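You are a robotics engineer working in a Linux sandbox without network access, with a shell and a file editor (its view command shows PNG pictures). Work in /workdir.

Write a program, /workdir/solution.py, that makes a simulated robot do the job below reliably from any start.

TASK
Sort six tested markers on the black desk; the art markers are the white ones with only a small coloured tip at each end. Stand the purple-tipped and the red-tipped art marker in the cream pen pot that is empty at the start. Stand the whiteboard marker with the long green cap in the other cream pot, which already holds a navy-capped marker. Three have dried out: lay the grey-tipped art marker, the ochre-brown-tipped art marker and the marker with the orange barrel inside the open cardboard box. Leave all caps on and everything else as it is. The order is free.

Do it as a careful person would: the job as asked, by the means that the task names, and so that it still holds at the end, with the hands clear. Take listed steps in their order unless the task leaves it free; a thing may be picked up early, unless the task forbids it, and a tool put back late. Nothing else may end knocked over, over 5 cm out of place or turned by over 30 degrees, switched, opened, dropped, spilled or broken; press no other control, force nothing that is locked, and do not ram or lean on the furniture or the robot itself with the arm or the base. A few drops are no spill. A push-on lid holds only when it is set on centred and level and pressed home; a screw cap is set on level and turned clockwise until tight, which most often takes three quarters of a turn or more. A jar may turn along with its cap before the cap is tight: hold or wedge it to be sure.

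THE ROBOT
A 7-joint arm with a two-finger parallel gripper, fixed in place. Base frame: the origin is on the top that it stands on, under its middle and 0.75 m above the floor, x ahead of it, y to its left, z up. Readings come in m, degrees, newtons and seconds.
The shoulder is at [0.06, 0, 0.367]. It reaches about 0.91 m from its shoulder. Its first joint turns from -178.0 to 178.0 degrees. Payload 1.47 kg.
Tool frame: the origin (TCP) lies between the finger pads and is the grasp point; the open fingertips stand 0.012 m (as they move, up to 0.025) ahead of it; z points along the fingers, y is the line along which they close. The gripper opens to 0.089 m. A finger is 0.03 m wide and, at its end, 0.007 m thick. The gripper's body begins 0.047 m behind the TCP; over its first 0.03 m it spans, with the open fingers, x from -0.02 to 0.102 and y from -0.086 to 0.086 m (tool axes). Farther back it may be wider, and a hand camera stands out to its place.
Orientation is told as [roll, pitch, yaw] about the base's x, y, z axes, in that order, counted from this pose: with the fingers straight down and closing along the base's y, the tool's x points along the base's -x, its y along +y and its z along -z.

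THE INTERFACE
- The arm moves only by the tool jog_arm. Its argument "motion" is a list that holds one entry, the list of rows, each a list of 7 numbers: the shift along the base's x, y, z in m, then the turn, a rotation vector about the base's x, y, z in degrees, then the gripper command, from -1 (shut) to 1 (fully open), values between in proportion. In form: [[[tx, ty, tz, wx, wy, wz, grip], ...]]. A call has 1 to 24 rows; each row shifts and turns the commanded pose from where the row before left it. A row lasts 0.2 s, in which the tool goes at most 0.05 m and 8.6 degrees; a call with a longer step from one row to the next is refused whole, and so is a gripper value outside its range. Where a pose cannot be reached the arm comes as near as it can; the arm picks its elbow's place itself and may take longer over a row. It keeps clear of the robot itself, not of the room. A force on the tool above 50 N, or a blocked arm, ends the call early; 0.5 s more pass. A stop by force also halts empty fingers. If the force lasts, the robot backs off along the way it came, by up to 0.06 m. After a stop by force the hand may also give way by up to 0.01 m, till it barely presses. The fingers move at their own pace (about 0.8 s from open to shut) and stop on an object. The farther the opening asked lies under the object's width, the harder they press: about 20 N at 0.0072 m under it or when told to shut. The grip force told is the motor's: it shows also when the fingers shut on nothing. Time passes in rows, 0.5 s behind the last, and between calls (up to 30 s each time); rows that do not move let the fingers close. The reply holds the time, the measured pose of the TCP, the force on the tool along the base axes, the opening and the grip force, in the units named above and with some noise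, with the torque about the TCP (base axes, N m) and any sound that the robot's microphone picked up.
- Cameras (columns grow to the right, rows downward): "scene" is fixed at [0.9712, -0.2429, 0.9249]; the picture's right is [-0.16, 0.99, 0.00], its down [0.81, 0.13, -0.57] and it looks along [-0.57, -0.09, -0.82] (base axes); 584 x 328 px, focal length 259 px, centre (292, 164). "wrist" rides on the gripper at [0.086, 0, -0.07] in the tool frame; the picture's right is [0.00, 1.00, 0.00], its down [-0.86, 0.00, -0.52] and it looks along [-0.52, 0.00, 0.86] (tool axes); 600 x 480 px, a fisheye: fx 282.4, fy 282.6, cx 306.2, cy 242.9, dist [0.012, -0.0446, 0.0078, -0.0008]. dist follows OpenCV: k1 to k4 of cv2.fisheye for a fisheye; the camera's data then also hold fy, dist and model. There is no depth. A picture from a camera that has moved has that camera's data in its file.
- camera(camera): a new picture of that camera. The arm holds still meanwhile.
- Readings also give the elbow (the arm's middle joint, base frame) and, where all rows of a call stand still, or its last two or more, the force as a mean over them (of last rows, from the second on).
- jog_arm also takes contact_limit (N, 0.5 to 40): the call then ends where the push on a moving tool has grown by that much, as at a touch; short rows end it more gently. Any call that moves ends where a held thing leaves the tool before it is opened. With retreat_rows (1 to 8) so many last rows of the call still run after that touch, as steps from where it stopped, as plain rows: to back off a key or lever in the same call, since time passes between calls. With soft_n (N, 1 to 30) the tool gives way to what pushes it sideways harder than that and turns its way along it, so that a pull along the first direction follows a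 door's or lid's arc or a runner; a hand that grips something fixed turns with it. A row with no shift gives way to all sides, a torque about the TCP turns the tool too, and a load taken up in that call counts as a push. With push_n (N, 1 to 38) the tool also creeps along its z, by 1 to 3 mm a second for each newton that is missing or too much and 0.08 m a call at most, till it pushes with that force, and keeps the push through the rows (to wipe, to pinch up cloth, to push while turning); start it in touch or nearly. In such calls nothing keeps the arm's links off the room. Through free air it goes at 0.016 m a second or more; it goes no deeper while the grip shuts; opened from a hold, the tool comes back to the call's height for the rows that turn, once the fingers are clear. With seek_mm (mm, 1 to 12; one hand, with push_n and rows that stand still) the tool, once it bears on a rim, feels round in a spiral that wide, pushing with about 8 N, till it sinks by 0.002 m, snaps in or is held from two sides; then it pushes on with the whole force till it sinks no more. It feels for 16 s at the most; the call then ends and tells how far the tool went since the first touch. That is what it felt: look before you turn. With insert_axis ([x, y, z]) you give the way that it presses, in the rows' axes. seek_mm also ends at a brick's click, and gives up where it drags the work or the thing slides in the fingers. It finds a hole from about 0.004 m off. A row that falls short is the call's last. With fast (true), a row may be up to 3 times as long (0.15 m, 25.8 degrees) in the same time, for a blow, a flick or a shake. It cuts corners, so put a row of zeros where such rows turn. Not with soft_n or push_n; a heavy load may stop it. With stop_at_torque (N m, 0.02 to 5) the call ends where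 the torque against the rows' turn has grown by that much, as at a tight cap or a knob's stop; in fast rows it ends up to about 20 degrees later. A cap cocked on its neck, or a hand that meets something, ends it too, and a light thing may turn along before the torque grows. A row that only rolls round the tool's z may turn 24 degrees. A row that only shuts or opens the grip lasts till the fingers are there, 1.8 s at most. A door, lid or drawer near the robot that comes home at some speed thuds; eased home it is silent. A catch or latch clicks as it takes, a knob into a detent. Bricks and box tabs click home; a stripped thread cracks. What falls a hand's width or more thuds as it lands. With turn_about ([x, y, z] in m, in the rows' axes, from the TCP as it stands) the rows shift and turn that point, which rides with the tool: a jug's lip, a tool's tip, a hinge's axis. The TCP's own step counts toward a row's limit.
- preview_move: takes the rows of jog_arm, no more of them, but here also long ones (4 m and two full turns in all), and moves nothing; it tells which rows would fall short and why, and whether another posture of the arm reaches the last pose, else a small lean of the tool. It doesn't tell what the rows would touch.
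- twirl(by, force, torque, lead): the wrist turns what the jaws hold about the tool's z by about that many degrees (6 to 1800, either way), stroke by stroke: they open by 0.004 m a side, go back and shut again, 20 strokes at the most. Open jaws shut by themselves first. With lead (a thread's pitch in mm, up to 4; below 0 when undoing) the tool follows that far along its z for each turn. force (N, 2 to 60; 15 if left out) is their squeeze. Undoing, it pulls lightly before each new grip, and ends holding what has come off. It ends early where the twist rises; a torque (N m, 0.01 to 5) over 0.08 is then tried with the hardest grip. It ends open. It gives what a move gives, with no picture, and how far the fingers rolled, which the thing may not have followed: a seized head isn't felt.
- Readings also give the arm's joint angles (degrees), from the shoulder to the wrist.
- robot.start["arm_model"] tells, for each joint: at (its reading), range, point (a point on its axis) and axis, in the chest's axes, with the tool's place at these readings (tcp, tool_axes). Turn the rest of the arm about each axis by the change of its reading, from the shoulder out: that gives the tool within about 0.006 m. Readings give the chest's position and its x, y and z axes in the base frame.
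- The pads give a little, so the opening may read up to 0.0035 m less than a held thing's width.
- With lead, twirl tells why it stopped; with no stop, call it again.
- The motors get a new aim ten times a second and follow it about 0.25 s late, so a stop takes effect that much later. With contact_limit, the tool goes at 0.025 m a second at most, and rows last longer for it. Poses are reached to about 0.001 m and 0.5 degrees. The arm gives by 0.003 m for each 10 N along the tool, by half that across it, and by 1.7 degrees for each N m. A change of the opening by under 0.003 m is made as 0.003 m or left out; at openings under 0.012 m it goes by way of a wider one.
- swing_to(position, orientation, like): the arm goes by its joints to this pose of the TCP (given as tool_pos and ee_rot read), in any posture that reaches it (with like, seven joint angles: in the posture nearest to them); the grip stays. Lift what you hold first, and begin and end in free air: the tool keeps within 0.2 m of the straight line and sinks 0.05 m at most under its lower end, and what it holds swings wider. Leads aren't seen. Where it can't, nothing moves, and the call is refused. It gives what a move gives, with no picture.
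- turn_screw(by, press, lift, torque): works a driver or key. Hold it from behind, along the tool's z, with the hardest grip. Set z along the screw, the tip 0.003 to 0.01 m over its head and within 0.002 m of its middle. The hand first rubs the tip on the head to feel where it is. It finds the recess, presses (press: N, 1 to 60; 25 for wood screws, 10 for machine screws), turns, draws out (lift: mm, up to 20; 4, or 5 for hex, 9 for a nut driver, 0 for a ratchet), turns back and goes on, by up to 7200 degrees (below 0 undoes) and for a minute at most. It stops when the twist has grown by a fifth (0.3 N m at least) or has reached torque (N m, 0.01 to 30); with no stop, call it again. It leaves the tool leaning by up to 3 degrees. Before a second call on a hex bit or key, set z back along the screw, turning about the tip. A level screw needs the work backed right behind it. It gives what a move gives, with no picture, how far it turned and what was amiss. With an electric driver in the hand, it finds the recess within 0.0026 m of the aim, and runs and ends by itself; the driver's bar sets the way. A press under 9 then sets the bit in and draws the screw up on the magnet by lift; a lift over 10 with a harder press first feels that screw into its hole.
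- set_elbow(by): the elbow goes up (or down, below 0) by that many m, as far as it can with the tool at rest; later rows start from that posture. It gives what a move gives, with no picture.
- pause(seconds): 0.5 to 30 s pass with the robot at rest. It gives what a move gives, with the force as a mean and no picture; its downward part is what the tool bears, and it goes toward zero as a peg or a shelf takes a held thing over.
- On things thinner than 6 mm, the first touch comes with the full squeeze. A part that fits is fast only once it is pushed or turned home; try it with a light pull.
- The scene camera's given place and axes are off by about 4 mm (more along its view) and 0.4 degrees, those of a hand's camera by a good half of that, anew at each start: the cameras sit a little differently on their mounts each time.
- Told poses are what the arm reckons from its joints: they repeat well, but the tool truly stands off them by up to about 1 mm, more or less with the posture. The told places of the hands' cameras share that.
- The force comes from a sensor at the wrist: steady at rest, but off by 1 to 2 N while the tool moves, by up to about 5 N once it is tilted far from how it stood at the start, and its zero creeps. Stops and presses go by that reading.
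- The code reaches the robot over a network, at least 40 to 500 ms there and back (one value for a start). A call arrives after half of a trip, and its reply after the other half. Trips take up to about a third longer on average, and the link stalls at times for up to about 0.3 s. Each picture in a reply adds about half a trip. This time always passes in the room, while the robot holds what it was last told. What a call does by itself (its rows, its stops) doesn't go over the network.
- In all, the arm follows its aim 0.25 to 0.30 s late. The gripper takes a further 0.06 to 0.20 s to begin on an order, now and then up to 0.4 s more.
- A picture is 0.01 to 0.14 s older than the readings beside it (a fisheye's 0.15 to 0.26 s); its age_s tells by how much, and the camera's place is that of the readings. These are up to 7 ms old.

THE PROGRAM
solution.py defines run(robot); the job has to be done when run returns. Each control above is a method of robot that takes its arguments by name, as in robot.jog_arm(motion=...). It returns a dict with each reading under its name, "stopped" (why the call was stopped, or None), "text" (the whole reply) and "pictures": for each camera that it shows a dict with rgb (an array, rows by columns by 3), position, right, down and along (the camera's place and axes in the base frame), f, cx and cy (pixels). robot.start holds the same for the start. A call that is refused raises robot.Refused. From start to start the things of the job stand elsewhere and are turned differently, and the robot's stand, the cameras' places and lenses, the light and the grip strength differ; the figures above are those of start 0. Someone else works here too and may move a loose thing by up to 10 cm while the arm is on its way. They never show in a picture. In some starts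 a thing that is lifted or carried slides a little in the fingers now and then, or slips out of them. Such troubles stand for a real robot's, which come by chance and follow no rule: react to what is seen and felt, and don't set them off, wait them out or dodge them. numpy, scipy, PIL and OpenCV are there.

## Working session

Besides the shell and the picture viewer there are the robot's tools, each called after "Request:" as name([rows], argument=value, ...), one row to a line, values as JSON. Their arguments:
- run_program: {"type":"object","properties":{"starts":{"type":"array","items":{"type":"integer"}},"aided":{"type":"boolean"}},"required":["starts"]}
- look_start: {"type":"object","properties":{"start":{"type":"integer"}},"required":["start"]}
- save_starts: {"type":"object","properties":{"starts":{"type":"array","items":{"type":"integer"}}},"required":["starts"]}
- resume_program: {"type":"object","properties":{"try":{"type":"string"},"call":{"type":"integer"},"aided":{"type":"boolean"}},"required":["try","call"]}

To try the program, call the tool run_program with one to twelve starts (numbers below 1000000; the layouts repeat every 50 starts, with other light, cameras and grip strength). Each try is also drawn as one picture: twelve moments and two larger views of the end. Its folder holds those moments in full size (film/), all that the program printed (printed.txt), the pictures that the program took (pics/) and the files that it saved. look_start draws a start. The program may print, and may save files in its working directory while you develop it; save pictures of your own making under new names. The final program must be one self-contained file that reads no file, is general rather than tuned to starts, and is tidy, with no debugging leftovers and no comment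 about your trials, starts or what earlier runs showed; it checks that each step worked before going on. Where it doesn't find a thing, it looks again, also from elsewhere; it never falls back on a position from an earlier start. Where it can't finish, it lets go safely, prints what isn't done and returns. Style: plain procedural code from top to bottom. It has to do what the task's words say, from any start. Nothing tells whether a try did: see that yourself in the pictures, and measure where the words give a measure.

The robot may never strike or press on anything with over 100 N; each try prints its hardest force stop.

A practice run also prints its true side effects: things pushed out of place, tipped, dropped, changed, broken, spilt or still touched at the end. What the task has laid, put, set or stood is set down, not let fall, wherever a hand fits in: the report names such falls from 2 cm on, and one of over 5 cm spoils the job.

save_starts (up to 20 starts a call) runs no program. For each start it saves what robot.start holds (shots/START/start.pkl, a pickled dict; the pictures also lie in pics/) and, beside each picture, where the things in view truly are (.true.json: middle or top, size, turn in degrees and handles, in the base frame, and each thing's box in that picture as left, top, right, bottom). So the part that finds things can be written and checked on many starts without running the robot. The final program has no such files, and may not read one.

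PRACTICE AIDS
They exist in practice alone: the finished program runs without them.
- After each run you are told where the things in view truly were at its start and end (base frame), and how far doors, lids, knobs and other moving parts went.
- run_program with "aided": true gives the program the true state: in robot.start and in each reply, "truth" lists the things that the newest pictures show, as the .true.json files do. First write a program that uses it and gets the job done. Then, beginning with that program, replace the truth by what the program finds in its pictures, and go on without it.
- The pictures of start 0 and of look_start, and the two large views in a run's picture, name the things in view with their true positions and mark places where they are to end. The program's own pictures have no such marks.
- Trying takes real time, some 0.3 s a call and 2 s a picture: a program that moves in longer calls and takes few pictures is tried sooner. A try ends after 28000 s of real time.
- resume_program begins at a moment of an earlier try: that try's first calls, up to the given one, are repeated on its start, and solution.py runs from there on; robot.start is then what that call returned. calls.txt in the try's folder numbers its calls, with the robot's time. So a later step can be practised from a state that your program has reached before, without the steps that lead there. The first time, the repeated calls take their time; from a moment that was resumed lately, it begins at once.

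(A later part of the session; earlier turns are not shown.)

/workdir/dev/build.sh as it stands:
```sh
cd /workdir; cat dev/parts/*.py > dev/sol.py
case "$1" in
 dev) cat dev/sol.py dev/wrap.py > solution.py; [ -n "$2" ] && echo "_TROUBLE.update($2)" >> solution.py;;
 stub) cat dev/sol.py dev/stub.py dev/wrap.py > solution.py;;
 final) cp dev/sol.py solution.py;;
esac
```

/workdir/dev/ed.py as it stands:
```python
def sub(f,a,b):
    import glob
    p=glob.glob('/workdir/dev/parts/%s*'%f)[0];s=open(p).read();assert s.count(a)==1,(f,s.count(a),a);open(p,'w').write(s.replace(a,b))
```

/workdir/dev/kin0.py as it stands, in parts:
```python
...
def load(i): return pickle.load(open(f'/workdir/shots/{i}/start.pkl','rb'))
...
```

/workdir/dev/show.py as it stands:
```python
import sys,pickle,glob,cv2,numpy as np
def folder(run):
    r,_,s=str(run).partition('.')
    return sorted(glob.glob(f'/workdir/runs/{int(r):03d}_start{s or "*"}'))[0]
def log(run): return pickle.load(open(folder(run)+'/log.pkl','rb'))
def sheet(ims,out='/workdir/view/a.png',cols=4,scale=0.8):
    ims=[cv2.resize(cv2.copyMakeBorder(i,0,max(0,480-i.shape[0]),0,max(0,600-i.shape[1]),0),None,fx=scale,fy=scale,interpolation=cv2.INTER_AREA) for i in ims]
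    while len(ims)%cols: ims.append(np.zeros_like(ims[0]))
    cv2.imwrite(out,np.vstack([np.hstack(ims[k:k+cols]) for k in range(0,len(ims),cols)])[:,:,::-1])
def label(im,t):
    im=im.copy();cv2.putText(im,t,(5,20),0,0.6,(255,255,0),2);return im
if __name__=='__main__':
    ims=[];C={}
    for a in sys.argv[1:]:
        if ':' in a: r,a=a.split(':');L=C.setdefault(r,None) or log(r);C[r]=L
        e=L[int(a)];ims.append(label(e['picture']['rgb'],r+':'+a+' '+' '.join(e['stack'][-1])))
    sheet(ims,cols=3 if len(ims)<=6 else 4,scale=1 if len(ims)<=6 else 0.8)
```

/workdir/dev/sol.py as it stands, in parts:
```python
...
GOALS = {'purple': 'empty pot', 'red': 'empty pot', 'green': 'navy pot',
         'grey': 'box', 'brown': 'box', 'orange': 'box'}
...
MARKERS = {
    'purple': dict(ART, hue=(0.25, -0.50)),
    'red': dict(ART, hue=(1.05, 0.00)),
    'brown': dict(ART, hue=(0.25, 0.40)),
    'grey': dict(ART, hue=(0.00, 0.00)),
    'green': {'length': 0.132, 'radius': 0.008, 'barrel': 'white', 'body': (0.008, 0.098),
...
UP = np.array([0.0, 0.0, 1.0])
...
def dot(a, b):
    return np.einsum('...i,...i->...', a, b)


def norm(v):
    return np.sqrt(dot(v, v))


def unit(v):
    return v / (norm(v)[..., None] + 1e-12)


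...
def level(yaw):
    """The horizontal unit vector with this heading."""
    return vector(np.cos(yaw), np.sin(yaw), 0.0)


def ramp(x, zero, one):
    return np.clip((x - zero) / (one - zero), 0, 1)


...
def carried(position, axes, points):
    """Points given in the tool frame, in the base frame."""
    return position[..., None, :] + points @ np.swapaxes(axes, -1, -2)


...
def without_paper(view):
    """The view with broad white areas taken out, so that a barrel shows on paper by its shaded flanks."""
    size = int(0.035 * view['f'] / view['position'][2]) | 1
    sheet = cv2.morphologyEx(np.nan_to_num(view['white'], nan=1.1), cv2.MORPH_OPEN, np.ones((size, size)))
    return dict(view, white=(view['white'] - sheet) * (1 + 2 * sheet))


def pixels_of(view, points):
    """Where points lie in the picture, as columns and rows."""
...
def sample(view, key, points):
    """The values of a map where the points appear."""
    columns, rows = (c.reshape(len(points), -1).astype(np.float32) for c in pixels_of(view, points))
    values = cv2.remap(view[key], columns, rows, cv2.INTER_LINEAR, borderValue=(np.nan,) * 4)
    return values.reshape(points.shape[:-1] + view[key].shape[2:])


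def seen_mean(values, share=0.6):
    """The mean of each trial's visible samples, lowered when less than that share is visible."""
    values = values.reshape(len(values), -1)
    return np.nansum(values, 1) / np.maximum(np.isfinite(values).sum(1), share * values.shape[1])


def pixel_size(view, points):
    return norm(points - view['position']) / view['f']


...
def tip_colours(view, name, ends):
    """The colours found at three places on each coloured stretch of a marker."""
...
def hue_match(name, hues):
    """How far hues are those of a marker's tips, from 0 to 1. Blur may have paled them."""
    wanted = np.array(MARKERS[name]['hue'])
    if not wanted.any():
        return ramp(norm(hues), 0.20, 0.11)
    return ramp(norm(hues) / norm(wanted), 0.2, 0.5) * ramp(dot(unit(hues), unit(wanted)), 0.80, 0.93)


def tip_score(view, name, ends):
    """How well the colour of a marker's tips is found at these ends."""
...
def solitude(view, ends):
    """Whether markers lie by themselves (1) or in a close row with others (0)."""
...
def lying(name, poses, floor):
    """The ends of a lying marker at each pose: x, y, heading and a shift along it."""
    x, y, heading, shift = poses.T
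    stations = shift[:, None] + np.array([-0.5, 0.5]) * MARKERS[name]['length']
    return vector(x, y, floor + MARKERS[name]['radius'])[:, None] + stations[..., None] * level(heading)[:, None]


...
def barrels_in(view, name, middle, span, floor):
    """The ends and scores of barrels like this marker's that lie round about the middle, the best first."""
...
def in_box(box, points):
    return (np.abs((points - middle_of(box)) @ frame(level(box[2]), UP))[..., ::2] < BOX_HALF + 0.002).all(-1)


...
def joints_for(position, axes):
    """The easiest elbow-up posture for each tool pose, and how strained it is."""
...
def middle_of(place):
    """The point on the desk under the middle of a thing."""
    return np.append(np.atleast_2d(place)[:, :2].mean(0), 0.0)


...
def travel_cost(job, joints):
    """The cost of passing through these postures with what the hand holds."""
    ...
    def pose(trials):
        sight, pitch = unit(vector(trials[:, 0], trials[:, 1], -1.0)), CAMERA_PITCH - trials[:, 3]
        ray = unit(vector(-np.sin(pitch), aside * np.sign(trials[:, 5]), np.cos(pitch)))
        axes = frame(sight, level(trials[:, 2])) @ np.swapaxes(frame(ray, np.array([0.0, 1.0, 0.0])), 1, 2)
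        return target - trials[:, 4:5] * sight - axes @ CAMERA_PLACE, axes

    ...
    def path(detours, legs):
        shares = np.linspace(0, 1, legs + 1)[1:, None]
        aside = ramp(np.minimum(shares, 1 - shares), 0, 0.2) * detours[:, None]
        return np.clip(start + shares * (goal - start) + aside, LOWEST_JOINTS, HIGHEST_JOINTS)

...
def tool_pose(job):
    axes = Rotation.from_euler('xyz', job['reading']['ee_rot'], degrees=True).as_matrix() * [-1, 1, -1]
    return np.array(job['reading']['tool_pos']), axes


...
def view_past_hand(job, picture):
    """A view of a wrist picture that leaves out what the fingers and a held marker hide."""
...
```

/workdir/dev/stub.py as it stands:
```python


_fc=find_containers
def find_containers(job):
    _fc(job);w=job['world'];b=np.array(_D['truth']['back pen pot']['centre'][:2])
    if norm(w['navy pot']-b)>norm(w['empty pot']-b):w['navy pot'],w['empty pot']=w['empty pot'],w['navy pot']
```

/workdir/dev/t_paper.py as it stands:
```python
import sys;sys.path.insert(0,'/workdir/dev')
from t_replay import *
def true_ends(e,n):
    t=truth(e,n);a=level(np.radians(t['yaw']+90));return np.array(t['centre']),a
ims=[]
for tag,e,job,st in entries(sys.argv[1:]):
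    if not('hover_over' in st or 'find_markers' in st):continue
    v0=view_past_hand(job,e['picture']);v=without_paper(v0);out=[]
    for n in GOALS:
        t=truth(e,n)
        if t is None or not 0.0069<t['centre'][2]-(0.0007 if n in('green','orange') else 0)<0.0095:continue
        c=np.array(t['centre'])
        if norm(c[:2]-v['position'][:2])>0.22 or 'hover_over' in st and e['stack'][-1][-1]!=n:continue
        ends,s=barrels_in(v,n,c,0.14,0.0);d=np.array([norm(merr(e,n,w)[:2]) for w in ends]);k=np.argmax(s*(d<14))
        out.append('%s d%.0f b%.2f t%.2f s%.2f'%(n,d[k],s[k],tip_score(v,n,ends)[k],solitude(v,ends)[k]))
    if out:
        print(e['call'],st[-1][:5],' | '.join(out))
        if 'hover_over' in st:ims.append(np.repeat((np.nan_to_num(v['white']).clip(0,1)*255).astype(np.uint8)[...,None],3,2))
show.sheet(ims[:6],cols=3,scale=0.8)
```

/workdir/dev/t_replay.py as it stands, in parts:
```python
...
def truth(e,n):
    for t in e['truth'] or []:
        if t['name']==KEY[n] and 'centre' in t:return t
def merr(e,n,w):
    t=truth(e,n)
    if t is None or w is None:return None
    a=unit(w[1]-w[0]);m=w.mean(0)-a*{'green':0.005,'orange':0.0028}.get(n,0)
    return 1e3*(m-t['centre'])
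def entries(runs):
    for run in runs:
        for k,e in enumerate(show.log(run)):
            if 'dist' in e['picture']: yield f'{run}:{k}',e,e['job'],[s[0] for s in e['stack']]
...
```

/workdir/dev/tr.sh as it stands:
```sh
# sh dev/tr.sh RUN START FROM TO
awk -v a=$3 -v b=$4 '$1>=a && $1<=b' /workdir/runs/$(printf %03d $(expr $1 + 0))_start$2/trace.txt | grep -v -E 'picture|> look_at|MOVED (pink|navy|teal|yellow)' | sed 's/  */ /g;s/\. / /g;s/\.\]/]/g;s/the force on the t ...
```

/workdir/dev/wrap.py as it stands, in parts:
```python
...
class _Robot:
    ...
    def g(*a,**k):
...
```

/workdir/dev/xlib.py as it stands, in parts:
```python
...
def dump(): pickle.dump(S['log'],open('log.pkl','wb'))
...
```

```bash
cd /workdir; python - <<'E'
import sys; sys.path.insert(0,'dev')
from ed import sub
sub('1', '''def solitude(view, ends):
    """Whether markers lie by themselves (1) or in a close row with others (0)."""
''', '''def solitude(view, name, ends):
    """Whether markers lie by themselves (1) or in a close row with others like them (0)."""
    key = MARKERS[name]['barrel']
''')
sub('1', '''    white = np.maximum(seen_mean(sample(view, 'white', axis)), 0.5)[:, None, None]
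    taken = [seen_mean(ramp(sample(view, 'white', axis[:, None] + side) / white, 0.3, 0.7), 0.3) for side in (aside, -aside)]
''', '''    own = np.maximum(seen_mean(sample(view, key, axis)), 0.5)[:, None, None]
    taken = [seen_mean(ramp(sample(view, key, axis[:, None] + side) / own, 0.3, 0.7), 0.3) for side in (aside, -aside)]
''')
sub('1', "return seen_mean(ramp(colours.mean(-1), 0.4, 0.2), 0.7)", "return seen_mean(ramp(colours.mean(-1).min(2), 0.45, 0.25), 0.7)")
sub('2', "solitude(view, lying(name, seeds, floor))", "solitude(view, name, lying(name, seeds, floor))")
sub('2', "solitude(view, ends) *", "solitude(view, name, ends) *")
E
sed -i 's/solitude(v,ends)/solitude(v,n,ends)/' dev/t_paper.py; sh dev/build.sh dev
cat > dev/t_desk.py <<'E'
"""score of true markers on the desk, and best score of any wrong candidate, with and without the top-hat"""
import sys;sys.path.insert(0,'/workdir/dev')
from t_replay import *
R={}
for tag,e,job,st in entries(sys.argv[1:]):
    if not('hover_over' in st or 'find_markers' in st):continue
    v0=view_past_hand(job,e['picture']);hov='hover_over' in st
    for n in GOALS:
        t=truth(e,n)
        if hov and e['stack'][-1][-1]!=n:continue
        on=t is not None and 0.0069<t['centre'][2]<0.0095
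        c=middle_of(job['world'][n]) if hov else v0['position']+v0['along']*v0['position'][2]/-v0['along'][2]
        row=[]
        for v in (v0,without_paper(v0)):
            ends,s=barrels_in(v,n,c,0.14 if hov else 0.3,0.0);s=s*tip_score(v,n,ends)*solitude(v,n,ends)*~in_box(job['world']['box'],ends.mean(1))
            d=np.array([norm(merr(e,n,w)[:2]) if t else 999 for w in ends]);k=np.argmax(s*(d<30))
            row+=[s[k]*(d[k]<30),d[k],(s*(d>=30)).max()]
        near=on and norm(np.array(t['centre'])[:2]-c[:2])<0.25
        R.setdefault((n,hov),[]).append(row+[near])
        if row[5]>0.42 or near and row[3]<row[0]-0.12:print(tag,e['call'],n,hov,np.round(row,2).tolist())
np.set_printoptions(precision=2)
for k,r in sorted(R.items()):
    r=np.array(r);g=r[r[:,6]>0]
    print(k,len(g),'score p10/50',np.percentile(g[:,0],[10,50]),np.percentile(g[:,3],[10,50]),'err p50/90',np.percentile(g[:,1],[50,90]),np.percentile(g[:,4],[50,90]),'false max %.2f %.2f'%(r[:,2].max(),r[:,5].max()))
E
(python dev/t_desk.py 15.150 15.151 15.152 15.153 > /tmp/a.txt &  python dev/t_desk.py 15.155 15.161 15.163 15.177 16.201 > /tmp/b.txt; wait); cat /tmp/a.txt /tmp/b.txt
```

```text
15.150:24 138 grey False [0.0, 649.8, 0.41, 0.0, 533.0, 0.54]
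15.150:25 141 red False [0.0, 520.94, 0.45, 0.0, 435.64, 0.46]
15.150:25 141 grey False [0.0, 660.96, 0.47, 0.0, 560.22, 0.61]
15.150:26 145 grey False [0.74, 1.33, 0.44, 0.8, 2.02, 0.59]
15.150:39 228 grey True [0.76, 1.0, 0.2, 0.78, 0.99, 0.44]
15.151:5 22 grey False [0.65, 3.65, 0.56, 0.7, 4.08, 0.6]
15.151:6 25 grey False [0.82, 1.08, 0.36, 0.84, 1.08, 0.5]
15.151:30 173 grey False [0.0, 495.32, 0.41, 0.0, 496.0, 0.58]
15.151:34 196 grey False [0.8, 2.9, 0.43, 0.82, 2.9, 0.48]
15.152:5 19 grey False [0.75, 1.71, 0.4, 0.83, 1.59, 0.55]
15.152:6 22 grey False [0.82, 0.92, 0.47, 0.84, 0.92, 0.45]
15.152:18 96 grey False [0.83, 0.55, 0.33, 0.86, 0.44, 0.47]
15.152:26 148 grey False [0.83, 1.34, 0.44, 0.86, 1.34, 0.59]
15.152:27 151 grey False [0.82, 1.65, 0.37, 0.84, 1.66, 0.63]
15.152:28 154 grey False [0.41, 2.61, 0.52, 0.43, 2.87, 0.57]
15.152:32 167 grey False [0.0, 615.4, 0.36, 0.0, 70.32, 0.53]
15.152:33 170 grey False [0.83, 0.81, 0.47, 0.86, 0.72, 0.5]
15.152:34 173 grey False [0.83, 3.12, 0.47, 0.87, 3.12, 0.59]
15.152:35 177 grey False [0.83, 1.08, 0.27, 0.86, 0.9, 0.67]
15.152:36 180 grey False [0.0, 666.09, 0.36, 0.0, 512.46, 0.57]
15.152:43 227 grey False [0.83, 1.29, 0.61, 0.85, 1.51, 0.66]
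15.152:46 244 grey False [0.0, 284.31, 0.44, 0.0, 284.28, 0.5]
15.152:53 286 grey False [0.81, 1.99, 0.43, 0.84, 1.98, 0.6]
15.152:54 291 grey True [0.8, 1.44, 0.45, 0.83, 1.33, 0.48]
15.153:5 20 grey False [0.0, 252.67, 0.27, 0.0, 252.59, 0.58]
15.153:6 24 grey False [0.8, 3.05, 0.55, 0.83, 3.05, 0.56]
15.153:24 142 grey False [0.0, 532.23, 0.45, 0.0, 533.21, 0.57]
15.153:25 145 grey False [0.8, 2.57, 0.38, 0.82, 2.57, 0.52]
15.153:26 148 grey False [0.78, 4.74, 0.45, 0.82, 4.45, 0.57]
15.153:29 165 grey False [0.81, 2.94, 0.44, 0.83, 2.89, 0.45]
15.153:40 240 grey True [0.77, 4.87, 0.4, 0.81, 4.87, 0.45]
('brown', False) 18 score p10/50 [0.52 0.83] [0.52 0.85] err p50/90 [1.85 3.8 ] [1.91 3.8 ] false max 0.47 0.34
('brown', True) 9 score p10/50 [0.79 0.83] [0.82 0.85] err p50/90 [2.29 3.75] [2.29 3.8 ] false max 0.13 0.08
('green', False) 17 score p10/50 [0.33 0.81] [0.8  0.87] err p50/90 [1.62 3.18] [1.54 3.17] false max 0.18 0.22
('green', True) 5 score p10/50 [0.76 0.85] [0.81 0.86] err p50/90 [2.58 3.01] [2.59 3.01] false max 0.00 0.00
('grey', False) 16 score p10/50 [0.76 0.81] [0.78 0.83] err p50/90 [1.57 3.31] [1.66 3.31] false max 0.61 0.67
('grey', True) 10 score p10/50 [0.74 0.78] [0.77 0.81] err p50/90 [1.81 4.  ] [1.79 4.  ] false max 0.45 0.48
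('orange', False) 8 score p10/50 [0.73 0.82] [0.73 0.82] err p50/90 [ 6.43 16.3 ] [ 6.43 16.3 ] false max 0.34 0.34
('orange', True) 4 score p10/50 [0.82 0.83] [0.82 0.83] err p50/90 [ 3.8  14.23] [ 3.8  14.23] false max 0.19 0.19
('purple', False) 8 score p10/50 [0.81 0.84] [0.84 0.87] err p50/90 [2.56 5.  ] [2.52 5.01] false max 0.30 0.33
('purple', True) 4 score p10/50 [0.81 0.82] [0.82 0.84] err p50/90 [2.81 3.98] [2.86 3.99] false max 0.00 0.00
('red', False) 8 score p10/50 [0.46 0.82] [0.45 0.84] err p50/90 [2.32 4.87] [2.35 4.93] false max 0.45 0.46
('red', True) 5 score p10/50 [0.79 0.81] [0.8  0.82] err p50/90 [2.   3.23] [2.04 3.24] false max 0.00 0.00
15.155:5 18 grey False [0.49, 4.02, 0.59, 0.5, 4.11, 0.6]
15.155:6 21 grey False [0.83, 3.79, 0.19, 0.85, 3.79, 0.48]
15.155:28 157 grey False [0.83, 1.9, 0.49, 0.86, 1.9, 0.49]
15.155:34 190 grey True [0.79, 2.09, 0.43, 0.82, 2.18, 0.45]
15.155:35 201 grey False [0.84, 1.21, 0.49, 0.86, 1.2, 0.58]
15.155:36 206 grey True [0.8, 2.31, 0.46, 0.82, 2.32, 0.48]
15.161:5 20 grey False [0.55, 7.7, 0.8, 0.57, 7.67, 0.87]
15.161:26 145 grey True [0.0, 529.02, 0.34, 0.0, 529.11, 0.52]
15.161:27 149 grey False [0.0, 614.26, 0.62, 0.0, 527.19, 0.65]
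15.161:28 152 grey False [0.0, 617.91, 0.48, 0.0, 530.05, 0.58]
15.161:29 155 grey False [0.0, 613.98, 0.41, 0.0, 527.07, 0.62]
15.163:5 19 grey False [0.55, 0.28, 0.48, 0.57, 0.17, 0.49]
15.163:6 22 grey False [0.86, 2.03, 0.48, 0.89, 1.99, 0.58]
15.163:12 57 grey True [0.82, 1.3, 0.48, 0.84, 1.32, 0.49]
15.163:24 128 grey False [0.0, 696.41, 0.5, 0.0, 695.88, 0.51]
15.163:25 137 grey False [0.0, 538.52, 0.44, 0.0, 541.19, 0.47]
15.163:33 185 grey False [0.0, 531.1, 0.34, 0.0, 531.1, 0.55]
15.163:40 232 grey False [0.0, 819.98, 0.36, 0.0, 883.51, 0.49]
15.163:43 250 grey False [0.0, 543.13, 0.32, 0.0, 880.66, 0.42]
15.177:5 18 grey False [0.69, 4.09, 0.45, 0.8, 5.31, 0.42]
15.177:32 194 grey False [0.75, 1.35, 0.56, 0.78, 1.35, 0.43]
15.177:37 219 grey False [0.0, 401.18, 0.45, 0.0, 401.99, 0.43]
15.177:42 235 grey False [0.0, 379.95, 0.41, 0.0, 567.3, 0.56]
15.177:43 239 grey False [0.0, 569.54, 0.39, 0.0, 823.63, 0.62]
15.177:44 243 grey False [0.0, 564.04, 0.45, 0.0, 566.25, 0.44]
15.177:47 252 grey False [0.0, 818.61, 0.3, 0.0, 566.56, 0.43]
15.177:50 264 grey False [0.0, 314.64, 0.4, 0.0, 566.61, 0.54]
15.177:52 272 grey False [0.0, 402.32, 0.39, 0.0, 402.53, 0.6]
15.177:57 289 grey False [0.0, 844.24, 0.34, 0.0, 846.37, 0.57]
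15.177:58 292 grey False [0.0, 719.49, 0.38, 0.0, 789.65, 0.5]
15.177:65 317 grey False [0.0, 398.39, 0.45, 0.0, 398.44, 0.49]
15.177:68 327 grey False [0.0, 402.63, 0.41, 0.0, 402.84, 0.5]
15.177:73 342 grey False [0.0, 844.06, 0.41, 0.0, 846.52, 0.52]
15.177:74 345 grey False [0.0, 842.77, 0.26, 0.0, 736.23, 0.47]
15.177:75 348 red False [0.0, 288.27, 0.2, 0.0, 296.91, 0.46]
15.177:80 364 grey False [0.0, 397.29, 0.3, 0.0, 792.52, 0.47]
15.177:81 369 grey False [0.0, 398.46, 0.43, 0.0, 398.46, 0.59]
16.201:5 19 grey False [0.47, 3.79, 0.41, 0.49, 3.8, 0.48]
16.201:6 23 grey False [0.82, 1.57, 0.49, 0.84, 1.56, 0.65]
16.201:10 47 grey False [0.54, 2.73, 0.42, 0.57, 2.67, 0.42]
16.201:12 55 grey False [0.83, 5.26, 0.35, 0.87, 5.34, 0.55]
16.201:13 58 grey False [0.36, 6.2, 0.39, 0.31, 6.99, 0.46]
16.201:17 86 grey False [0.0, 218.58, 0.46, 0.0, 218.55, 0.56]
16.201:21 114 grey False [0.83, 2.89, 0.34, 0.86, 2.79, 0.55]
16.201:22 117 grey False [0.59, 3.22, 0.42, 0.0, 71.12, 0.53]
16.201:23 120 grey False [0.53, 3.17, 0.35, 0.55, 3.11, 0.45]
16.201:27 133 grey False [0.69, 2.93, 0.47, 0.73, 2.72, 0.45]
16.201:41 218 grey False [0.81, 4.35, 0.46, 0.86, 4.15, 0.53]
16.201:50 267 grey False [0.82, 2.73, 0.56, 0.85, 2.68, 0.6]
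16.201:51 270 grey False [0.81, 1.25, 0.47, 0.84, 1.18, 0.66]
16.201:52 273 grey False [0.82, 2.24, 0.46, 0.85, 2.24, 0.55]
16.201:56 289 grey False [0.51, 3.12, 0.47, 0.55, 3.35, 0.59]
16.201:63 333 grey False [0.82, 0.3, 0.52, 0.85, 0.32, 0.59]
16.201:67 357 grey False [0.0, 307.91, 0.43, 0.0, 71.27, 0.5]
16.201:68 360 grey False [0.0, 199.42, 0.46, 0.66, 7.07, 0.63]
16.201:69 364 grey False [0.0, 215.5, 0.4, 0.79, 1.02, 0.65]
16.201:71 372 grey False [0.0, 254.87, 0.38, 0.77, 0.33, 0.45]
16.201:72 375 grey False [0.0, 285.78, 0.49, 0.8, 2.23, 0.53]
16.201:74 383 grey False [0.0, 336.06, 0.4, 0.72, 0.07, 0.49]
16.201:75 386 grey False [0.0, 285.41, 0.4, 0.8, 26.34, 0.57]
16.201:77 392 grey False [0.0, 247.92, 0.41, 0.78, 0.13, 0.54]
16.201:79 400 grey False [0.0, 216.23, 0.43, 0.77, 0.37, 0.55]
16.201:80 403 grey False [0.0, 282.86, 0.4, 0.8, 2.65, 0.52]
16.201:82 412 grey False [0.0, 281.77, 0.41, 0.83, 1.86, 0.53]
16.201:83 415 grey False [0.0, 281.86, 0.48, 0.83, 0.37, 0.56]
16.201:84 418 grey False [0.0, 281.61, 0.46, 0.64, 19.41, 0.53]
16.201:89 436 grey True [0.0, 30.85, 0.2, 0.77, 1.67, 0.45]
('brown', False) 18 score p10/50 [0.   0.85] [0.32 0.88] err p50/90 [  2.57 331.33] [  2.43 102.99] false max 0.37 0.35
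('brown', True) 7 score p10/50 [0.47 0.83] [0.77 0.86] err p50/90 [1.53 2.36] [1.63 2.22] false max 0.06 0.17
('green', False) 22 score p10/50 [0.84 0.86] [0.87 0.88] err p50/90 [1.97 2.87] [1.93 2.8 ] false max 0.25 0.32
('green', True) 6 score p10/50 [0.41 0.85] [0.84 0.87] err p50/90 [ 1.62 32.74] [1.02 2.77] false max 0.16 0.12
('grey', False) 29 score p10/50 [0. 0.] [0.5  0.79] err p50/90 [199.42 308.15] [ 2.24 24.99] false max 0.80 0.87
('grey', True) 9 score p10/50 [0.6  0.79] [0.77 0.82] err p50/90 [1.97 8.17] [1.67 2.22] false max 0.48 0.52
('orange', False) 29 score p10/50 [0.66 0.76] [0.66 0.76] err p50/90 [ 1.76 16.29] [ 1.76 16.29] false max 0.34 0.34
('orange', True) 11 score p10/50 [0.73 0.81] [0.73 0.81] err p50/90 [ 1.95 16.67] [ 1.95 16.67] false max 0.32 0.32
('purple', False) 12 score p10/50 [0.   0.85] [0.82 0.87] err p50/90 [  2.19 278.92] [1.65 4.  ] false max 0.26 0.33
('purple', True) 6 score p10/50 [0.39 0.83] [0.74 0.85] err p50/90 [1.53 2.26] [1.53 2.24] false max 0.00 0.00
('red', False) 10 score p10/50 [0.72 0.86] [0.83 0.89] err p50/90 [ 2.76 38.77] [2.67 3.74] false max 0.47 0.46
('red', True) 7 score p10/50 [0.45 0.82] [0.74 0.83] err p50/90 [ 0.99 84.44] [1.   3.21] false max 0.00 0.01
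```

```bash
cd /workdir; cat > dev/t_false.py <<'E'
import sys;sys.path.insert(0,'/workdir/dev')
from t_replay import *
import sol
ims=[];C={}
for a in sys.argv[1:]:
    r,k=a.split(':');L=C.get(r) or show.log(r);C[r]=L;e=L[int(k)];job=e['job'];n='grey'
    v=without_paper(view_past_hand(job,e['picture']));t=truth(e,n)
    c=v['position']+v['along']*v['position'][2]/-v['along'][2]
    ends,s=barrels_in(v,n,c,0.3,0.0);s=s*tip_score(v,n,ends)*solitude(v,n,ends)*~in_box(job['world']['box'],ends.mean(1))
    d=np.array([norm(merr(e,n,w)[:2]) if t else 999 for w in ends]);k=np.argmax(s*(d>=30))
    im=e['picture']['rgb'].copy();x,y=pixels_of(v,ends[k]);cx,cy=int(x.mean()),int(y.mean())
    im=cv2.resize(cv2.copyMakeBorder(im,66,66,66,66,0)[cy:cy+133,cx:cx+133],(399,399),interpolation=cv2.INTER_CUBIC)
    for p,q in zip(x,y):cv2.circle(im,(int((p-cx+66.5)*3),int((q-cy+66.5)*3)),4,(255,0,255),1)
    ims.append(show.label(im,'%s %.2f'%(a,s[k])))
while len(ims)%4: ims.append(np.zeros_like(ims[0]))
cv2.imwrite('view/a.png',np.vstack([np.hstack(ims[k:k+4]) for k in range(0,len(ims),4)])[:,:,::-1])
E
python dev/t_false.py 15.161:5 15.161:27 15.150:25 15.151:5 15.152:27 15.152:35 15.152:43 15.153:5 15.155:5 15.177:43 16.201:6 16.201:51
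```

```text
(no output)
```

View /workdir/view/a.png

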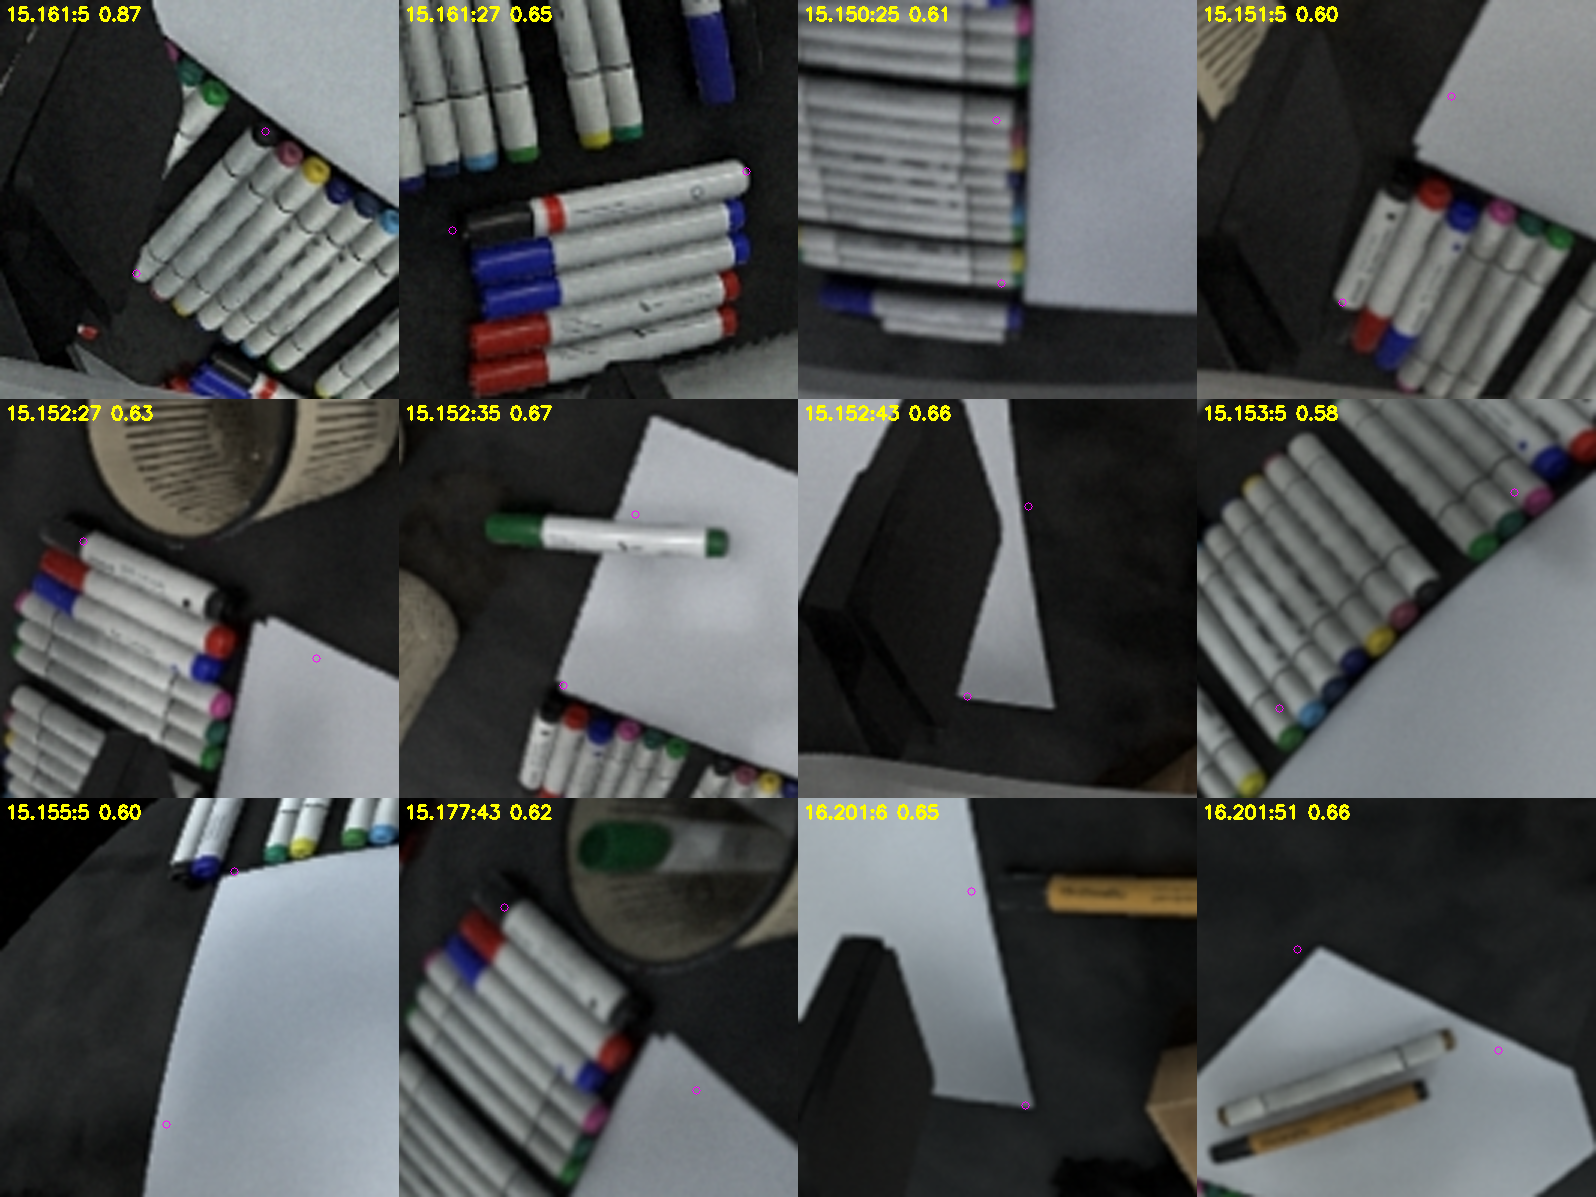

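```bash
cd /workdir; cat > dev/t_grey.py <<'E'
import sys;sys.path.insert(0,'/workdir/dev')
from t_replay import *
import pickle
def taken(view,ends,key='white'):
    axis = ends[:, :1] + np.linspace(0.25, 0.75, 4)[:, None] * (ends[:, 1:] - ends[:, :1])
    aside = np.linspace(0.012, 0.045, 12)[:, None, None] * np.cross(UP, unit(ends[:, 1] - ends[:, 0]))[:, None, None]
    own = np.maximum(seen_mean(sample(view, key, axis)), 0.5)[:, None, None]
    return np.sort([seen_mean(ramp(sample(view, key, axis[:, None] + side) / own, 0.3, 0.7), 0.3) for side in (aside, -aside)],0).T
R=[];n='grey'
for tag,e,job,st in entries(sys.argv[2:]):
    if not('hover_over' in st or 'find_markers' in st):continue
    v0=view_past_hand(job,e['picture']);hov='hover_over' in st;v=without_paper(v0)
    t=truth(e,n)
    c=middle_of(job['world'][e['stack'][-1][-1]]) if hov else v0['position']+v0['along']*v0['position'][2]/-v0['along'][2]
    ends,b=barrels_in(v,n,c,0.14 if hov else 0.3,0.0);s=b*tip_score(v,n,ends)*solitude(v,n,ends)*~in_box(job['world']['box'],ends.mean(1))
    d=np.array([norm(merr(e,n,w)[:2]) if t else 999 for w in ends])
    along=unit(ends[:,1]-ends[:,0])[:,None];st_=np.arange(-0.004,0.0121,0.001)
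    axis=ends[:,:1]+np.r_[st_,0.151-st_][:,None]*along;facing=np.cross(along,unit(np.cross(along,axis-v['position'])))
    prof=sample(v,'light',axis+0.5*0.0073*facing).reshape(len(ends),2,-1)
    bar=seen_mean(sample(v,'light',ends[:,:1]+np.linspace(0.01,0.14,12)[:,None]*along));T=taken(v,ends)
    for true,m in((1,d<8),(0,d>=30)):
        k=np.argmax(s*m)
        if (s*m)[k]>0.4:R.append(dict(tag=tag,true=true,s=s[k],prof=prof[k]/bar[k],taken=T[k],px=pixel_size(v,ends[k].mean(0)),tips=tip_colours(v,n,ends)[k].mean(-1)/bar[k]))
pickle.dump(R,open(sys.argv[1],'wb'))
E
(python dev/t_grey.py /tmp/g1.pkl 15.150 15.151 15.152 15.153 16.211 &  python dev/t_grey.py /tmp/g2.pkl 15.155 15.161 15.163 15.177 16.201; wait)
python - <<'E'
import pickle,numpy as np
import warnings;warnings.simplefilter('ignore')
np.set_printoptions(precision=2,suppress=True,linewidth=200)
R=pickle.load(open('/tmp/g1.pkl','rb'))+pickle.load(open('/tmp/g2.pkl','rb'))
for true in (1,0):
    S=[r for r in R if r['true']==true];P=np.vstack([r['prof'] for r in S]);print(true,len(S))
    for q in(3,10,50,90,97):print(q,np.nanpercentile(P,q,axis=0))
    T=np.array([r['taken'] for r in S]);print('taken max',np.percentile(T[:,1],[3,10,25,50,75,90,97,100]))
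    B=np.array([r['tips'].mean(1) for r in S]);print('tips low',np.nanpercentile(np.nanmin(B,1),[0,3,10,25,50,75,90,97,100]),'high',np.nanpercentile(np.nanmax(B,1),[0,3,10,25,50,75,90,97,100]))
for r in sorted([r for r in R if not r['true']],key=lambda r:-r['s'])[:16]:print(r['tag'],'%.2f'%r['s'],r['taken'],r['tips'].ravel())
E
```

```text
1 189
3 [0.07 0.07 0.08 0.12 0.17 0.22 0.29 0.37 0.42 0.47 0.53 0.59 0.72 0.84 0.91 0.93 0.93]
10 [0.09 0.1  0.11 0.15 0.24 0.33 0.39 0.42 0.46 0.52 0.61 0.74 0.85 0.92 0.94 0.95 0.95]
50 [0.8  0.78 0.73 0.66 0.57 0.52 0.51 0.53 0.57 0.69 0.84 0.94 0.99 1.01 1.02 1.02 1.02]
90 [0.88 0.87 0.83 0.77 0.69 0.63 0.61 0.66 0.77 0.88 0.98 1.03 1.05 1.05 1.06 1.06 1.06]
97 [0.94 0.91 0.87 0.82 0.75 0.71 0.75 0.83 0.91 0.97 1.02 1.05 1.06 1.07 1.08 1.08 1.08]
taken max [0.   0.   0.   0.12 0.32 0.43 0.52 0.78]
tips low [0.22 0.3  0.36 0.43 0.49 0.54 0.56 0.6  0.7 ] high [0.22 0.38 0.46 0.53 0.58 0.63 0.74 0.81 1.14]
0 242
3 [0.08 0.08 0.08 0.08 0.08 0.09 0.09 0.1  0.11 0.11 0.12 0.12 0.11 0.12 0.12 0.12 0.12]
10 [0.12 0.11 0.11 0.11 0.12 0.13 0.13 0.14 0.18 0.23 0.31 0.36 0.43 0.62 0.7  0.76 0.76]
50 [0.76 0.77 0.78 0.78 0.78 0.77 0.78 0.83 0.87 0.92 0.96 1.   1.02 1.04 1.04 1.05 1.05]
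90 [1.22 1.22 1.21 1.18 1.16 1.15 1.13 1.13 1.15 1.21 1.24 1.26 1.28 1.3  1.31 1.32 1.32]
97 [1.33 1.32 1.32 1.31 1.31 1.3  1.27 1.27 1.29 1.32 1.34 1.36 1.38 1.42 1.45 1.44 1.42]
taken max [0.   0.   0.1  0.37 0.57 0.69 0.78 0.93]
tips low [0.03 0.08 0.13 0.17 0.33 0.74 0.96 1.1  1.35] high [0.14 0.28 0.72 0.87 0.98 1.07 1.23 1.34 1.48]
15.161:5 0.87 [0.07 0.61] [0.57 0.74 0.88 0.17 0.2  0.22]
15.161:11 0.77 [0.  0.2] [0.13 0.17 0.22 1.41 1.13 0.94]
15.152:35 0.67 [0.07 0.23] [0.88 0.85 0.85 0.74 0.68 0.59]
16.211:47 0.67 [0.06 0.56] [1.   0.94 0.86 0.88 0.88 0.88]
16.211:6 0.66 [0.01 0.1 ] [0.71 0.76 0.78 0.83 0.71 0.61]
16.201:57 0.66 [0.   0.53] [1.15 1.15 1.14 1.13 1.13 1.14]
16.201:51 0.66 [0.   0.75] [0.16 0.16 0.22 1.03 1.03 1.03]
15.152:43 0.66 [0.   0.45] [0.15 0.2  0.26 0.67 0.53 0.37]
15.161:27 0.65 [0.23 0.53] [0.05 0.04 0.06 1.16 0.82 0.35]
16.201:81 0.65 [0.   0.04] [0.13 0.14 0.23 0.51 0.37 0.24]
16.201:6 0.65 [0.   0.14] [0.44 0.58 0.67 1.24 1.24 1.24]
16.201:69 0.65 [0.02 0.41] [1.22 1.21 1.2  1.14 1.14 1.15]
16.211:73 0.64 [0.24 0.6 ] [0.14 0.13 0.12 1.04 0.89 0.75]
16.211:130 0.63 [0.04 0.17] [0.92 0.94 0.96 0.41 0.18 0.11]
16.211:10 0.63 [0.03 0.56] [0.91 1.   1.14 0.18 0.12 0.12]
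15.152:27 0.63 [0.22 0.63] [0.32 0.51 0.76 1.21 1.21 1.22]
```

```bash
cd /workdir; python - <<'E'
import sys; sys.path.insert(0,'dev')
from ed import sub
sub('1', '''    """How well the colour of a marker's tips is found at these ends."""
''', '''    """How well the colour of a marker's tips is found at these ends. Grey must be neither black nor white."""
''')
sub('1', '''    strongest = np.take_along_axis(hues, np.nan_to_num(norm(hues)).argmax(2)[..., None, None], 2)
    return seen_mean(hue_match(name, strongest), 0.7)
''', '''    match = hue_match(name, np.take_along_axis(hues, np.nan_to_num(norm(hues)).argmax(2)[..., None, None], 2))[..., 0]
    if name == 'grey':
        barrel = seen_mean(sample(view, 'light', np.linspace(ends[:, 0], ends[:, 1], 12, axis=1)[:, 1:-1]), 0.3)
        shade = colours.mean((2, 3)) / (barrel[:, None] + 0.01)
        match *= ramp(shade, 0.18, 0.3) * ramp(shade, 0.97, 0.8)
    return seen_mean(match, 0.7)
''')
sub('1', "    return ramp(np.minimum(*taken), 0.45, 0.25)\n", "    return ramp(np.minimum(*taken), 0.45, 0.25) * ramp(np.maximum(*taken), 1.2, 0.45)\n")
E
sh dev/build.sh dev
(python dev/t_desk.py 15.150 15.151 15.152 15.153 > /tmp/a.txt &  python dev/t_desk.py 15.155 15.161 15.163 15.177 16.201 > /tmp/b.txt; wait); cat /tmp/a.txt /tmp/b.txt | grep -v "^('\(brown\|green\|purple\)"
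```

```text
15.150:25 141 red False [0.0, 520.94, 0.42, 0.0, 435.64, 0.46]
15.152:35 177 grey False [0.83, 1.08, 0.17, 0.86, 0.9, 0.6]
15.153:5 20 grey False [0.0, 252.67, 0.0, 0.0, 252.59, 0.44]
15.153:24 142 grey False [0.0, 532.23, 0.39, 0.0, 533.21, 0.43]
('grey', False) 16 score p10/50 [0.76 0.81] [0.78 0.83] err p50/90 [1.57 3.31] [1.66 3.31] false max 0.40 0.60
('grey', True) 10 score p10/50 [0.74 0.77] [0.76 0.8 ] err p50/90 [1.81 3.87] [1.79 4.  ] false max 0.19 0.21
('orange', False) 8 score p10/50 [0.73 0.82] [0.73 0.82] err p50/90 [ 6.43 16.3 ] [ 6.43 16.3 ] false max 0.34 0.34
('orange', True) 4 score p10/50 [0.82 0.83] [0.82 0.83] err p50/90 [ 3.8  14.23] [ 3.8  14.23] false max 0.19 0.19
('red', False) 8 score p10/50 [0.46 0.82] [0.45 0.84] err p50/90 [2.32 4.87] [2.35 4.93] false max 0.42 0.46
('red', True) 5 score p10/50 [0.79 0.81] [0.8  0.82] err p50/90 [2.   3.23] [2.04 3.24] false max 0.00 0.00
15.161:28 152 grey False [0.0, 617.91, 0.18, 0.0, 530.05, 0.44]
15.163:12 57 grey True [0.82, 1.3, 0.48, 0.84, 1.32, 0.49]
15.163:40 232 grey False [0.0, 819.98, 0.18, 0.0, 883.51, 0.49]
16.201:5 19 grey False [0.45, 3.79, 0.06, 0.49, 3.8, 0.43]
16.201:12 55 grey False [0.83, 5.26, 0.31, 0.87, 5.34, 0.44]
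16.201:22 117 grey False [0.59, 3.22, 0.21, 0.0, 71.12, 0.25]
16.201:41 218 grey False [0.81, 4.35, 0.46, 0.86, 4.15, 0.53]
16.201:52 273 grey False [0.82, 2.24, 0.16, 0.85, 2.24, 0.48]
16.201:56 289 grey False [0.51, 3.12, 0.26, 0.55, 3.35, 0.46]
16.201:79 400 grey False [0.0, 222.68, 0.19, 0.77, 0.37, 0.5]
('grey', False) 29 score p10/50 [0. 0.] [0.47 0.78] err p50/90 [  4.35 282.57] [1.98 5.66] false max 0.53 0.53
('grey', True) 9 score p10/50 [0.59 0.77] [0.76 0.79] err p50/90 [1.97 8.17] [1.67 2.21] false max 0.48 0.49
('orange', False) 29 score p10/50 [0.66 0.76] [0.66 0.76] err p50/90 [ 1.76 16.29] [ 1.76 16.29] false max 0.34 0.34
('orange', True) 11 score p10/50 [0.73 0.81] [0.73 0.81] err p50/90 [ 1.95 16.67] [ 1.95 16.67] false max 0.32 0.32
('red', False) 10 score p10/50 [0.72 0.86] [0.83 0.89] err p50/90 [ 2.76 38.77] [2.67 3.74] false max 0.42 0.41
('red', True) 7 score p10/50 [0.45 0.82] [0.74 0.83] err p50/90 [ 0.99 84.44] [1.   3.21] false max 0.00 0.00
```

```bash
cd /workdir; python - <<'E'
import sys; sys.path.insert(0,'dev')
from ed import sub
sub('6', "max(0.66 - 0.04 * attempt, 0.45)", "max(0.66 - 0.04 * attempt, 0.52)")
sub('7', "max(0.62 - 0.06 * job['setbacks'][name], 0.45)", "max(0.62 - 0.04 * job['setbacks'][name], 0.5)")
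E
sh dev/build.sh dev
cat > dev/t_edge.py <<'E'
import sys;sys.path.insert(0,'/workdir/dev')
from t_replay import *
np.set_printoptions(precision=2)
for run in sys.argv[1:]:
    L=show.log(run);j0=next(e['job'] for e in L if len(e['job']['loose'])==6);w=j0['world']
    f=unit(np.cross(w['red'][1]-w['red'][0],UP));f*=np.sign(dot(f,middle_of(w['red'])-middle_of(w['navy pot'])));out=[]
    for e in L:
        j=e['job']
        if j['held'] and e['stack'][-1][0]=='look_at':
            m=carried(*tool_pose(j),j['in hand']).mean(0)
            out.append('%s %.0f/%.0f z%.0f'%(j['held'][:3],100*(m[:2]@j0['fence'][:,:2].T+j0['fence'][:,2]).max(),100*dot(f,m-middle_of(w['red'])),100*m[2]))
    print(run,'box %.0f'%(100*dot(f,middle_of(w['box'])-middle_of(w['red']))),' | '.join(out))
E
python dev/t_edge.py 12.100 12.101 12.102 12.111 12.127 12.139 14.107 14.115 14.120 14.128
```

```text
12.100 box -9 ora -12/-12 z20 | pur 2/-21 z27 | red 2/-30 z27 | gre -1/-41 z27 | gre -3/-38 z26 | gre 11/-53 z25 | bro -10/-17 z21 | gre 1/-2 z21
12.101 box -6 ora -10/-10 z20 | pur 3/-26 z27 | red 2/-35 z27 | gre 5/-49 z28 | bro -13/-14 z20 | gre -12/-12 z21
12.102 box -16 ora -8/-16 z20 | ora -5/-5 z18 | ora -4/-20 z21 | pur -2/-26 z27 | red -1/-36 z27 | gre 5/-48 z28 | bro -11/-11 z21 | gre -10/-9 z21
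12.111 box -7 ora -4/-8 z21 | gre -1/-12 z21 | bro -0/-4 z22 | gre 4/-48 z27 | pur -12/-24 z27 | red -14/-29 z28
12.127 box -4 ora 0/-0 z21 | pur 3/-22 z27 | red 3/-23 z27 | gre 5/-49 z27 | bro 5/4 z21 | gre 3/3 z21
12.139 box -3 ora -4/-4 z20 | gre 3/2 z21 | bro 1/-9 z22 | gre -5/-39 z27 | pur -13/-24 z27 | red -13/-27 z28
14.107 box -14 ora -12/-15 z18 | pur 2/-34 z27 | red 3/-26 z27 | gre 5/-50 z28 | bro -5/-21 z20 | gre -5/-21 z20
14.115 box -6 ora -9/-9 z19 | pur -3/-23 z27 | red -3/-32 z26 | gre -2/-39 z27 | bro -4/-4 z19 | gre -9/-13 z19
14.120 box -20 ora 3/-27 z21 | pur -5/-23 z27 | red 3/-23 z26 | gre -1/-40 z27 | bro 4/-29 z21 | gre 5/-29 z21
14.128 box -1 ora 3/3 z19 | pur -3/-25 z27 | red -3/-34 z27 | gre -2/-39 z29 | bro -5/-5 z20 | gre 5/5 z20
```

```bash
cd /workdir; python - <<'E'
import sys; sys.path.insert(0,'dev')
from ed import sub
sub('3', """    beyond = (centres[:, ~fingers, :2] @ job['fence'][:, :2].T + job['fence'][:, 2]).max(-1) + radii[~fingers]
""", """    beyond = beyond_fence(job, centres[:, ~fingers]) + radii[~fingers]
""")
sub('3', """    return np.c_[normals, -(corners.reshape(-1, 2) @ normals.T).max(0)]
""", """    return normals, (np.array(points)[:, :2] @ normals.T).max(0)


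def beyond_fence(job, points):
    normals, offsets = job['fence']
    return (points[..., :2] @ normals.T - offsets).max(-1)
""")
sub('3', """    corners = np.array(points)[:, None, :2] + 0.001 * level(np.arange(8) * np.pi / 4)[:, :2]
""", "")
sub('4', """    The target shows beside a held marker, but behind the orange one, whose cap is told against it.
""", """    The target shows beside a held marker, but behind the orange one, whose cap is told against it.
    A held marker is kept away from the edges of the desk, in case it slips.
""")
sub('4', """        joints, strain = joints_for(*pose(trials))
        liking = ((trials[:, [0, 1, 3, 4]] - [*slant[:2], raised, distance]) / [0.2, 0.2, 0.15, 0.2 * distance]) ** 2
        return strain + travel_cost(job, joints) + liking.sum(1) + 0.2 * ((joints - like) ** 2).sum(1)
""", """        position, axes = pose(trials)
        joints, strain = joints_for(position, axes)
        liking = ((trials[:, [0, 1, 3, 4]] - [*slant[:2], raised, distance]) / [0.2, 0.2, 0.15, 0.2 * distance]) ** 2
        near_edge = bool(job['held']) * (np.maximum(beyond_fence(job, position) + 0.03, 0) / 0.05) ** 2
        return strain + travel_cost(job, joints) + liking.sum(1) + near_edge + 0.2 * ((joints - like) ** 2).sum(1)
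""")
E
sh dev/build.sh dev; sh dev/tr.sh 15 153 128 172 | grep -v "swing\|jog"
```

```text
131 230.2 < pick_up green True 
131 230.2 > put_down navy pot
131 230.2 < plan_rest green navy pot ([-0.021, 0.001, 1.778, 0.004, -0.002, 0.0], 0.446) 
135 235.1 < note_held None ERR mm [ 1.1 1.4 -1.7] yaw -10.0 tilt 114/114
135 235.1 < note_container navy pot True 0.73 ERR mm [0.3 1.7]
135 235.1 < standing_in navy ([[0.815, 0.354, 0.006], [0.833, 0.411, 0.135]], 0.941) 
135 235.1 < note_contents navy pot None navy 
135 235.1 < plan_rest green navy pot ([-0.021, -0.001, 1.7, 0.004, -0.002, -0.0], 0.454) 
135 235.1 > lower_onto navy pot
137 238.8 TESTDROP green [0.837 0.353 0.302]
137 243.4 < lower_onto navy pot False 
137 243.4 < put_down navy pot False 
137 243.4 > put_back
137 243.4 < put_back None 
137 243.4 < sort_marker green False 
137 243.4 > find_again green
137 243.4 > find_markers
142 250.0 < note_marker green False 0.00 ERR mm [ 39.7 -18 -60 ] yaw -85.2 tilt 90/150
145 253.2 < note_marker grey True 0.80 ERR mm [2.3 1 0.3] yaw -0.6 tilt 90/90
145 253.2 < note_marker green False 0.00 ERR mm [ 39.7 -18 -60 ] yaw -85.2 tilt 90/150
148 256.0 < note_marker grey True 0.78 ERR mm [1.1 4.4 0.3] yaw 0.0 tilt 90/90
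148 256.0 < note_marker green False 0.12 ERR mm [ 39.7 -18 -60 ] yaw -85.2 tilt 90/150
148 256.0 < find_markers False 
148 256.0 > check_inside green navy pot
151 258.6 < note_container navy pot True 0.67 ERR mm [2.9 1.2]
151 258.6 < standing_in navy ([[0.81, 0.403, 0.006], [0.772, 0.356, 0.135]], 0.838) 
151 258.6 < standing_in green ([[0.777, 0.384, 0.006], [0.84, 0.361, 0.12]], 0.818) 
151 258.6 < note_contents navy pot None navy green ERR mm [-3.9 5.2 -9.4] yaw -14.8 tilt 31/150
151 258.6 < check_inside green navy pot True 
151 258.6 < find_again green True 
151 258.6 > sort_marker brown
151 258.6 < plan_grip brown box (-1, [0.094, 0.068], 294.854) 
151 258.6 > rake_in brown
151 258.6 < plan_rake brown ([0.364, 0.007, 0.083], 0.222) 
151 258.6 > hover_over brown
155 265.6 < note_marker grey True 0.79 ERR mm [3.3 0 0.3] yaw 0.0 tilt 90/90
155 265.6 < note_marker brown True 0.83 ERR mm [ 3.8 -0.2 0.3] yaw 0.1 tilt 90/90
155 265.6 < hover_over brown True 
158 274.2 MOVED brown-tipped art marker [0.82, 0.03, 0.007] [0.794, 0.03, 0.007] 0.0 0.0 90
159 277.3 MOVED brown-tipped art marker [0.794, 0.03, 0.007] [0.767, 0.03, 0.007] 0.0 0.0 90
160 279.7 MOVED brown-tipped art marker [0.767, 0.03, 0.007] [0.74, 0.03, 0.007] 0.0 0.0 90
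161 283.7 < rake_in brown True 
161 283.7 > find_markers
165 287.8 < note_marker grey True 0.81 ERR mm [2.9 0.2 0.3] yaw -0.2 tilt 90/90
165 287.8 < note_marker brown True 0.83 ERR mm [4.1 0.9 0.3] yaw 0.4 tilt 90/90
165 287.8 < find_markers True 
165 287.8 < plan_grip brown box (-1, [0.521, 0.067], 3.921) 
165 287.8 > pick_up brown
165 287.8 > hover_over brown
170 296.9 < note_marker brown True 0.83 ERR mm [-0.4 2.3 0.3] yaw 0.3 tilt 90/90
170 296.9 < hover_over brown True 
```

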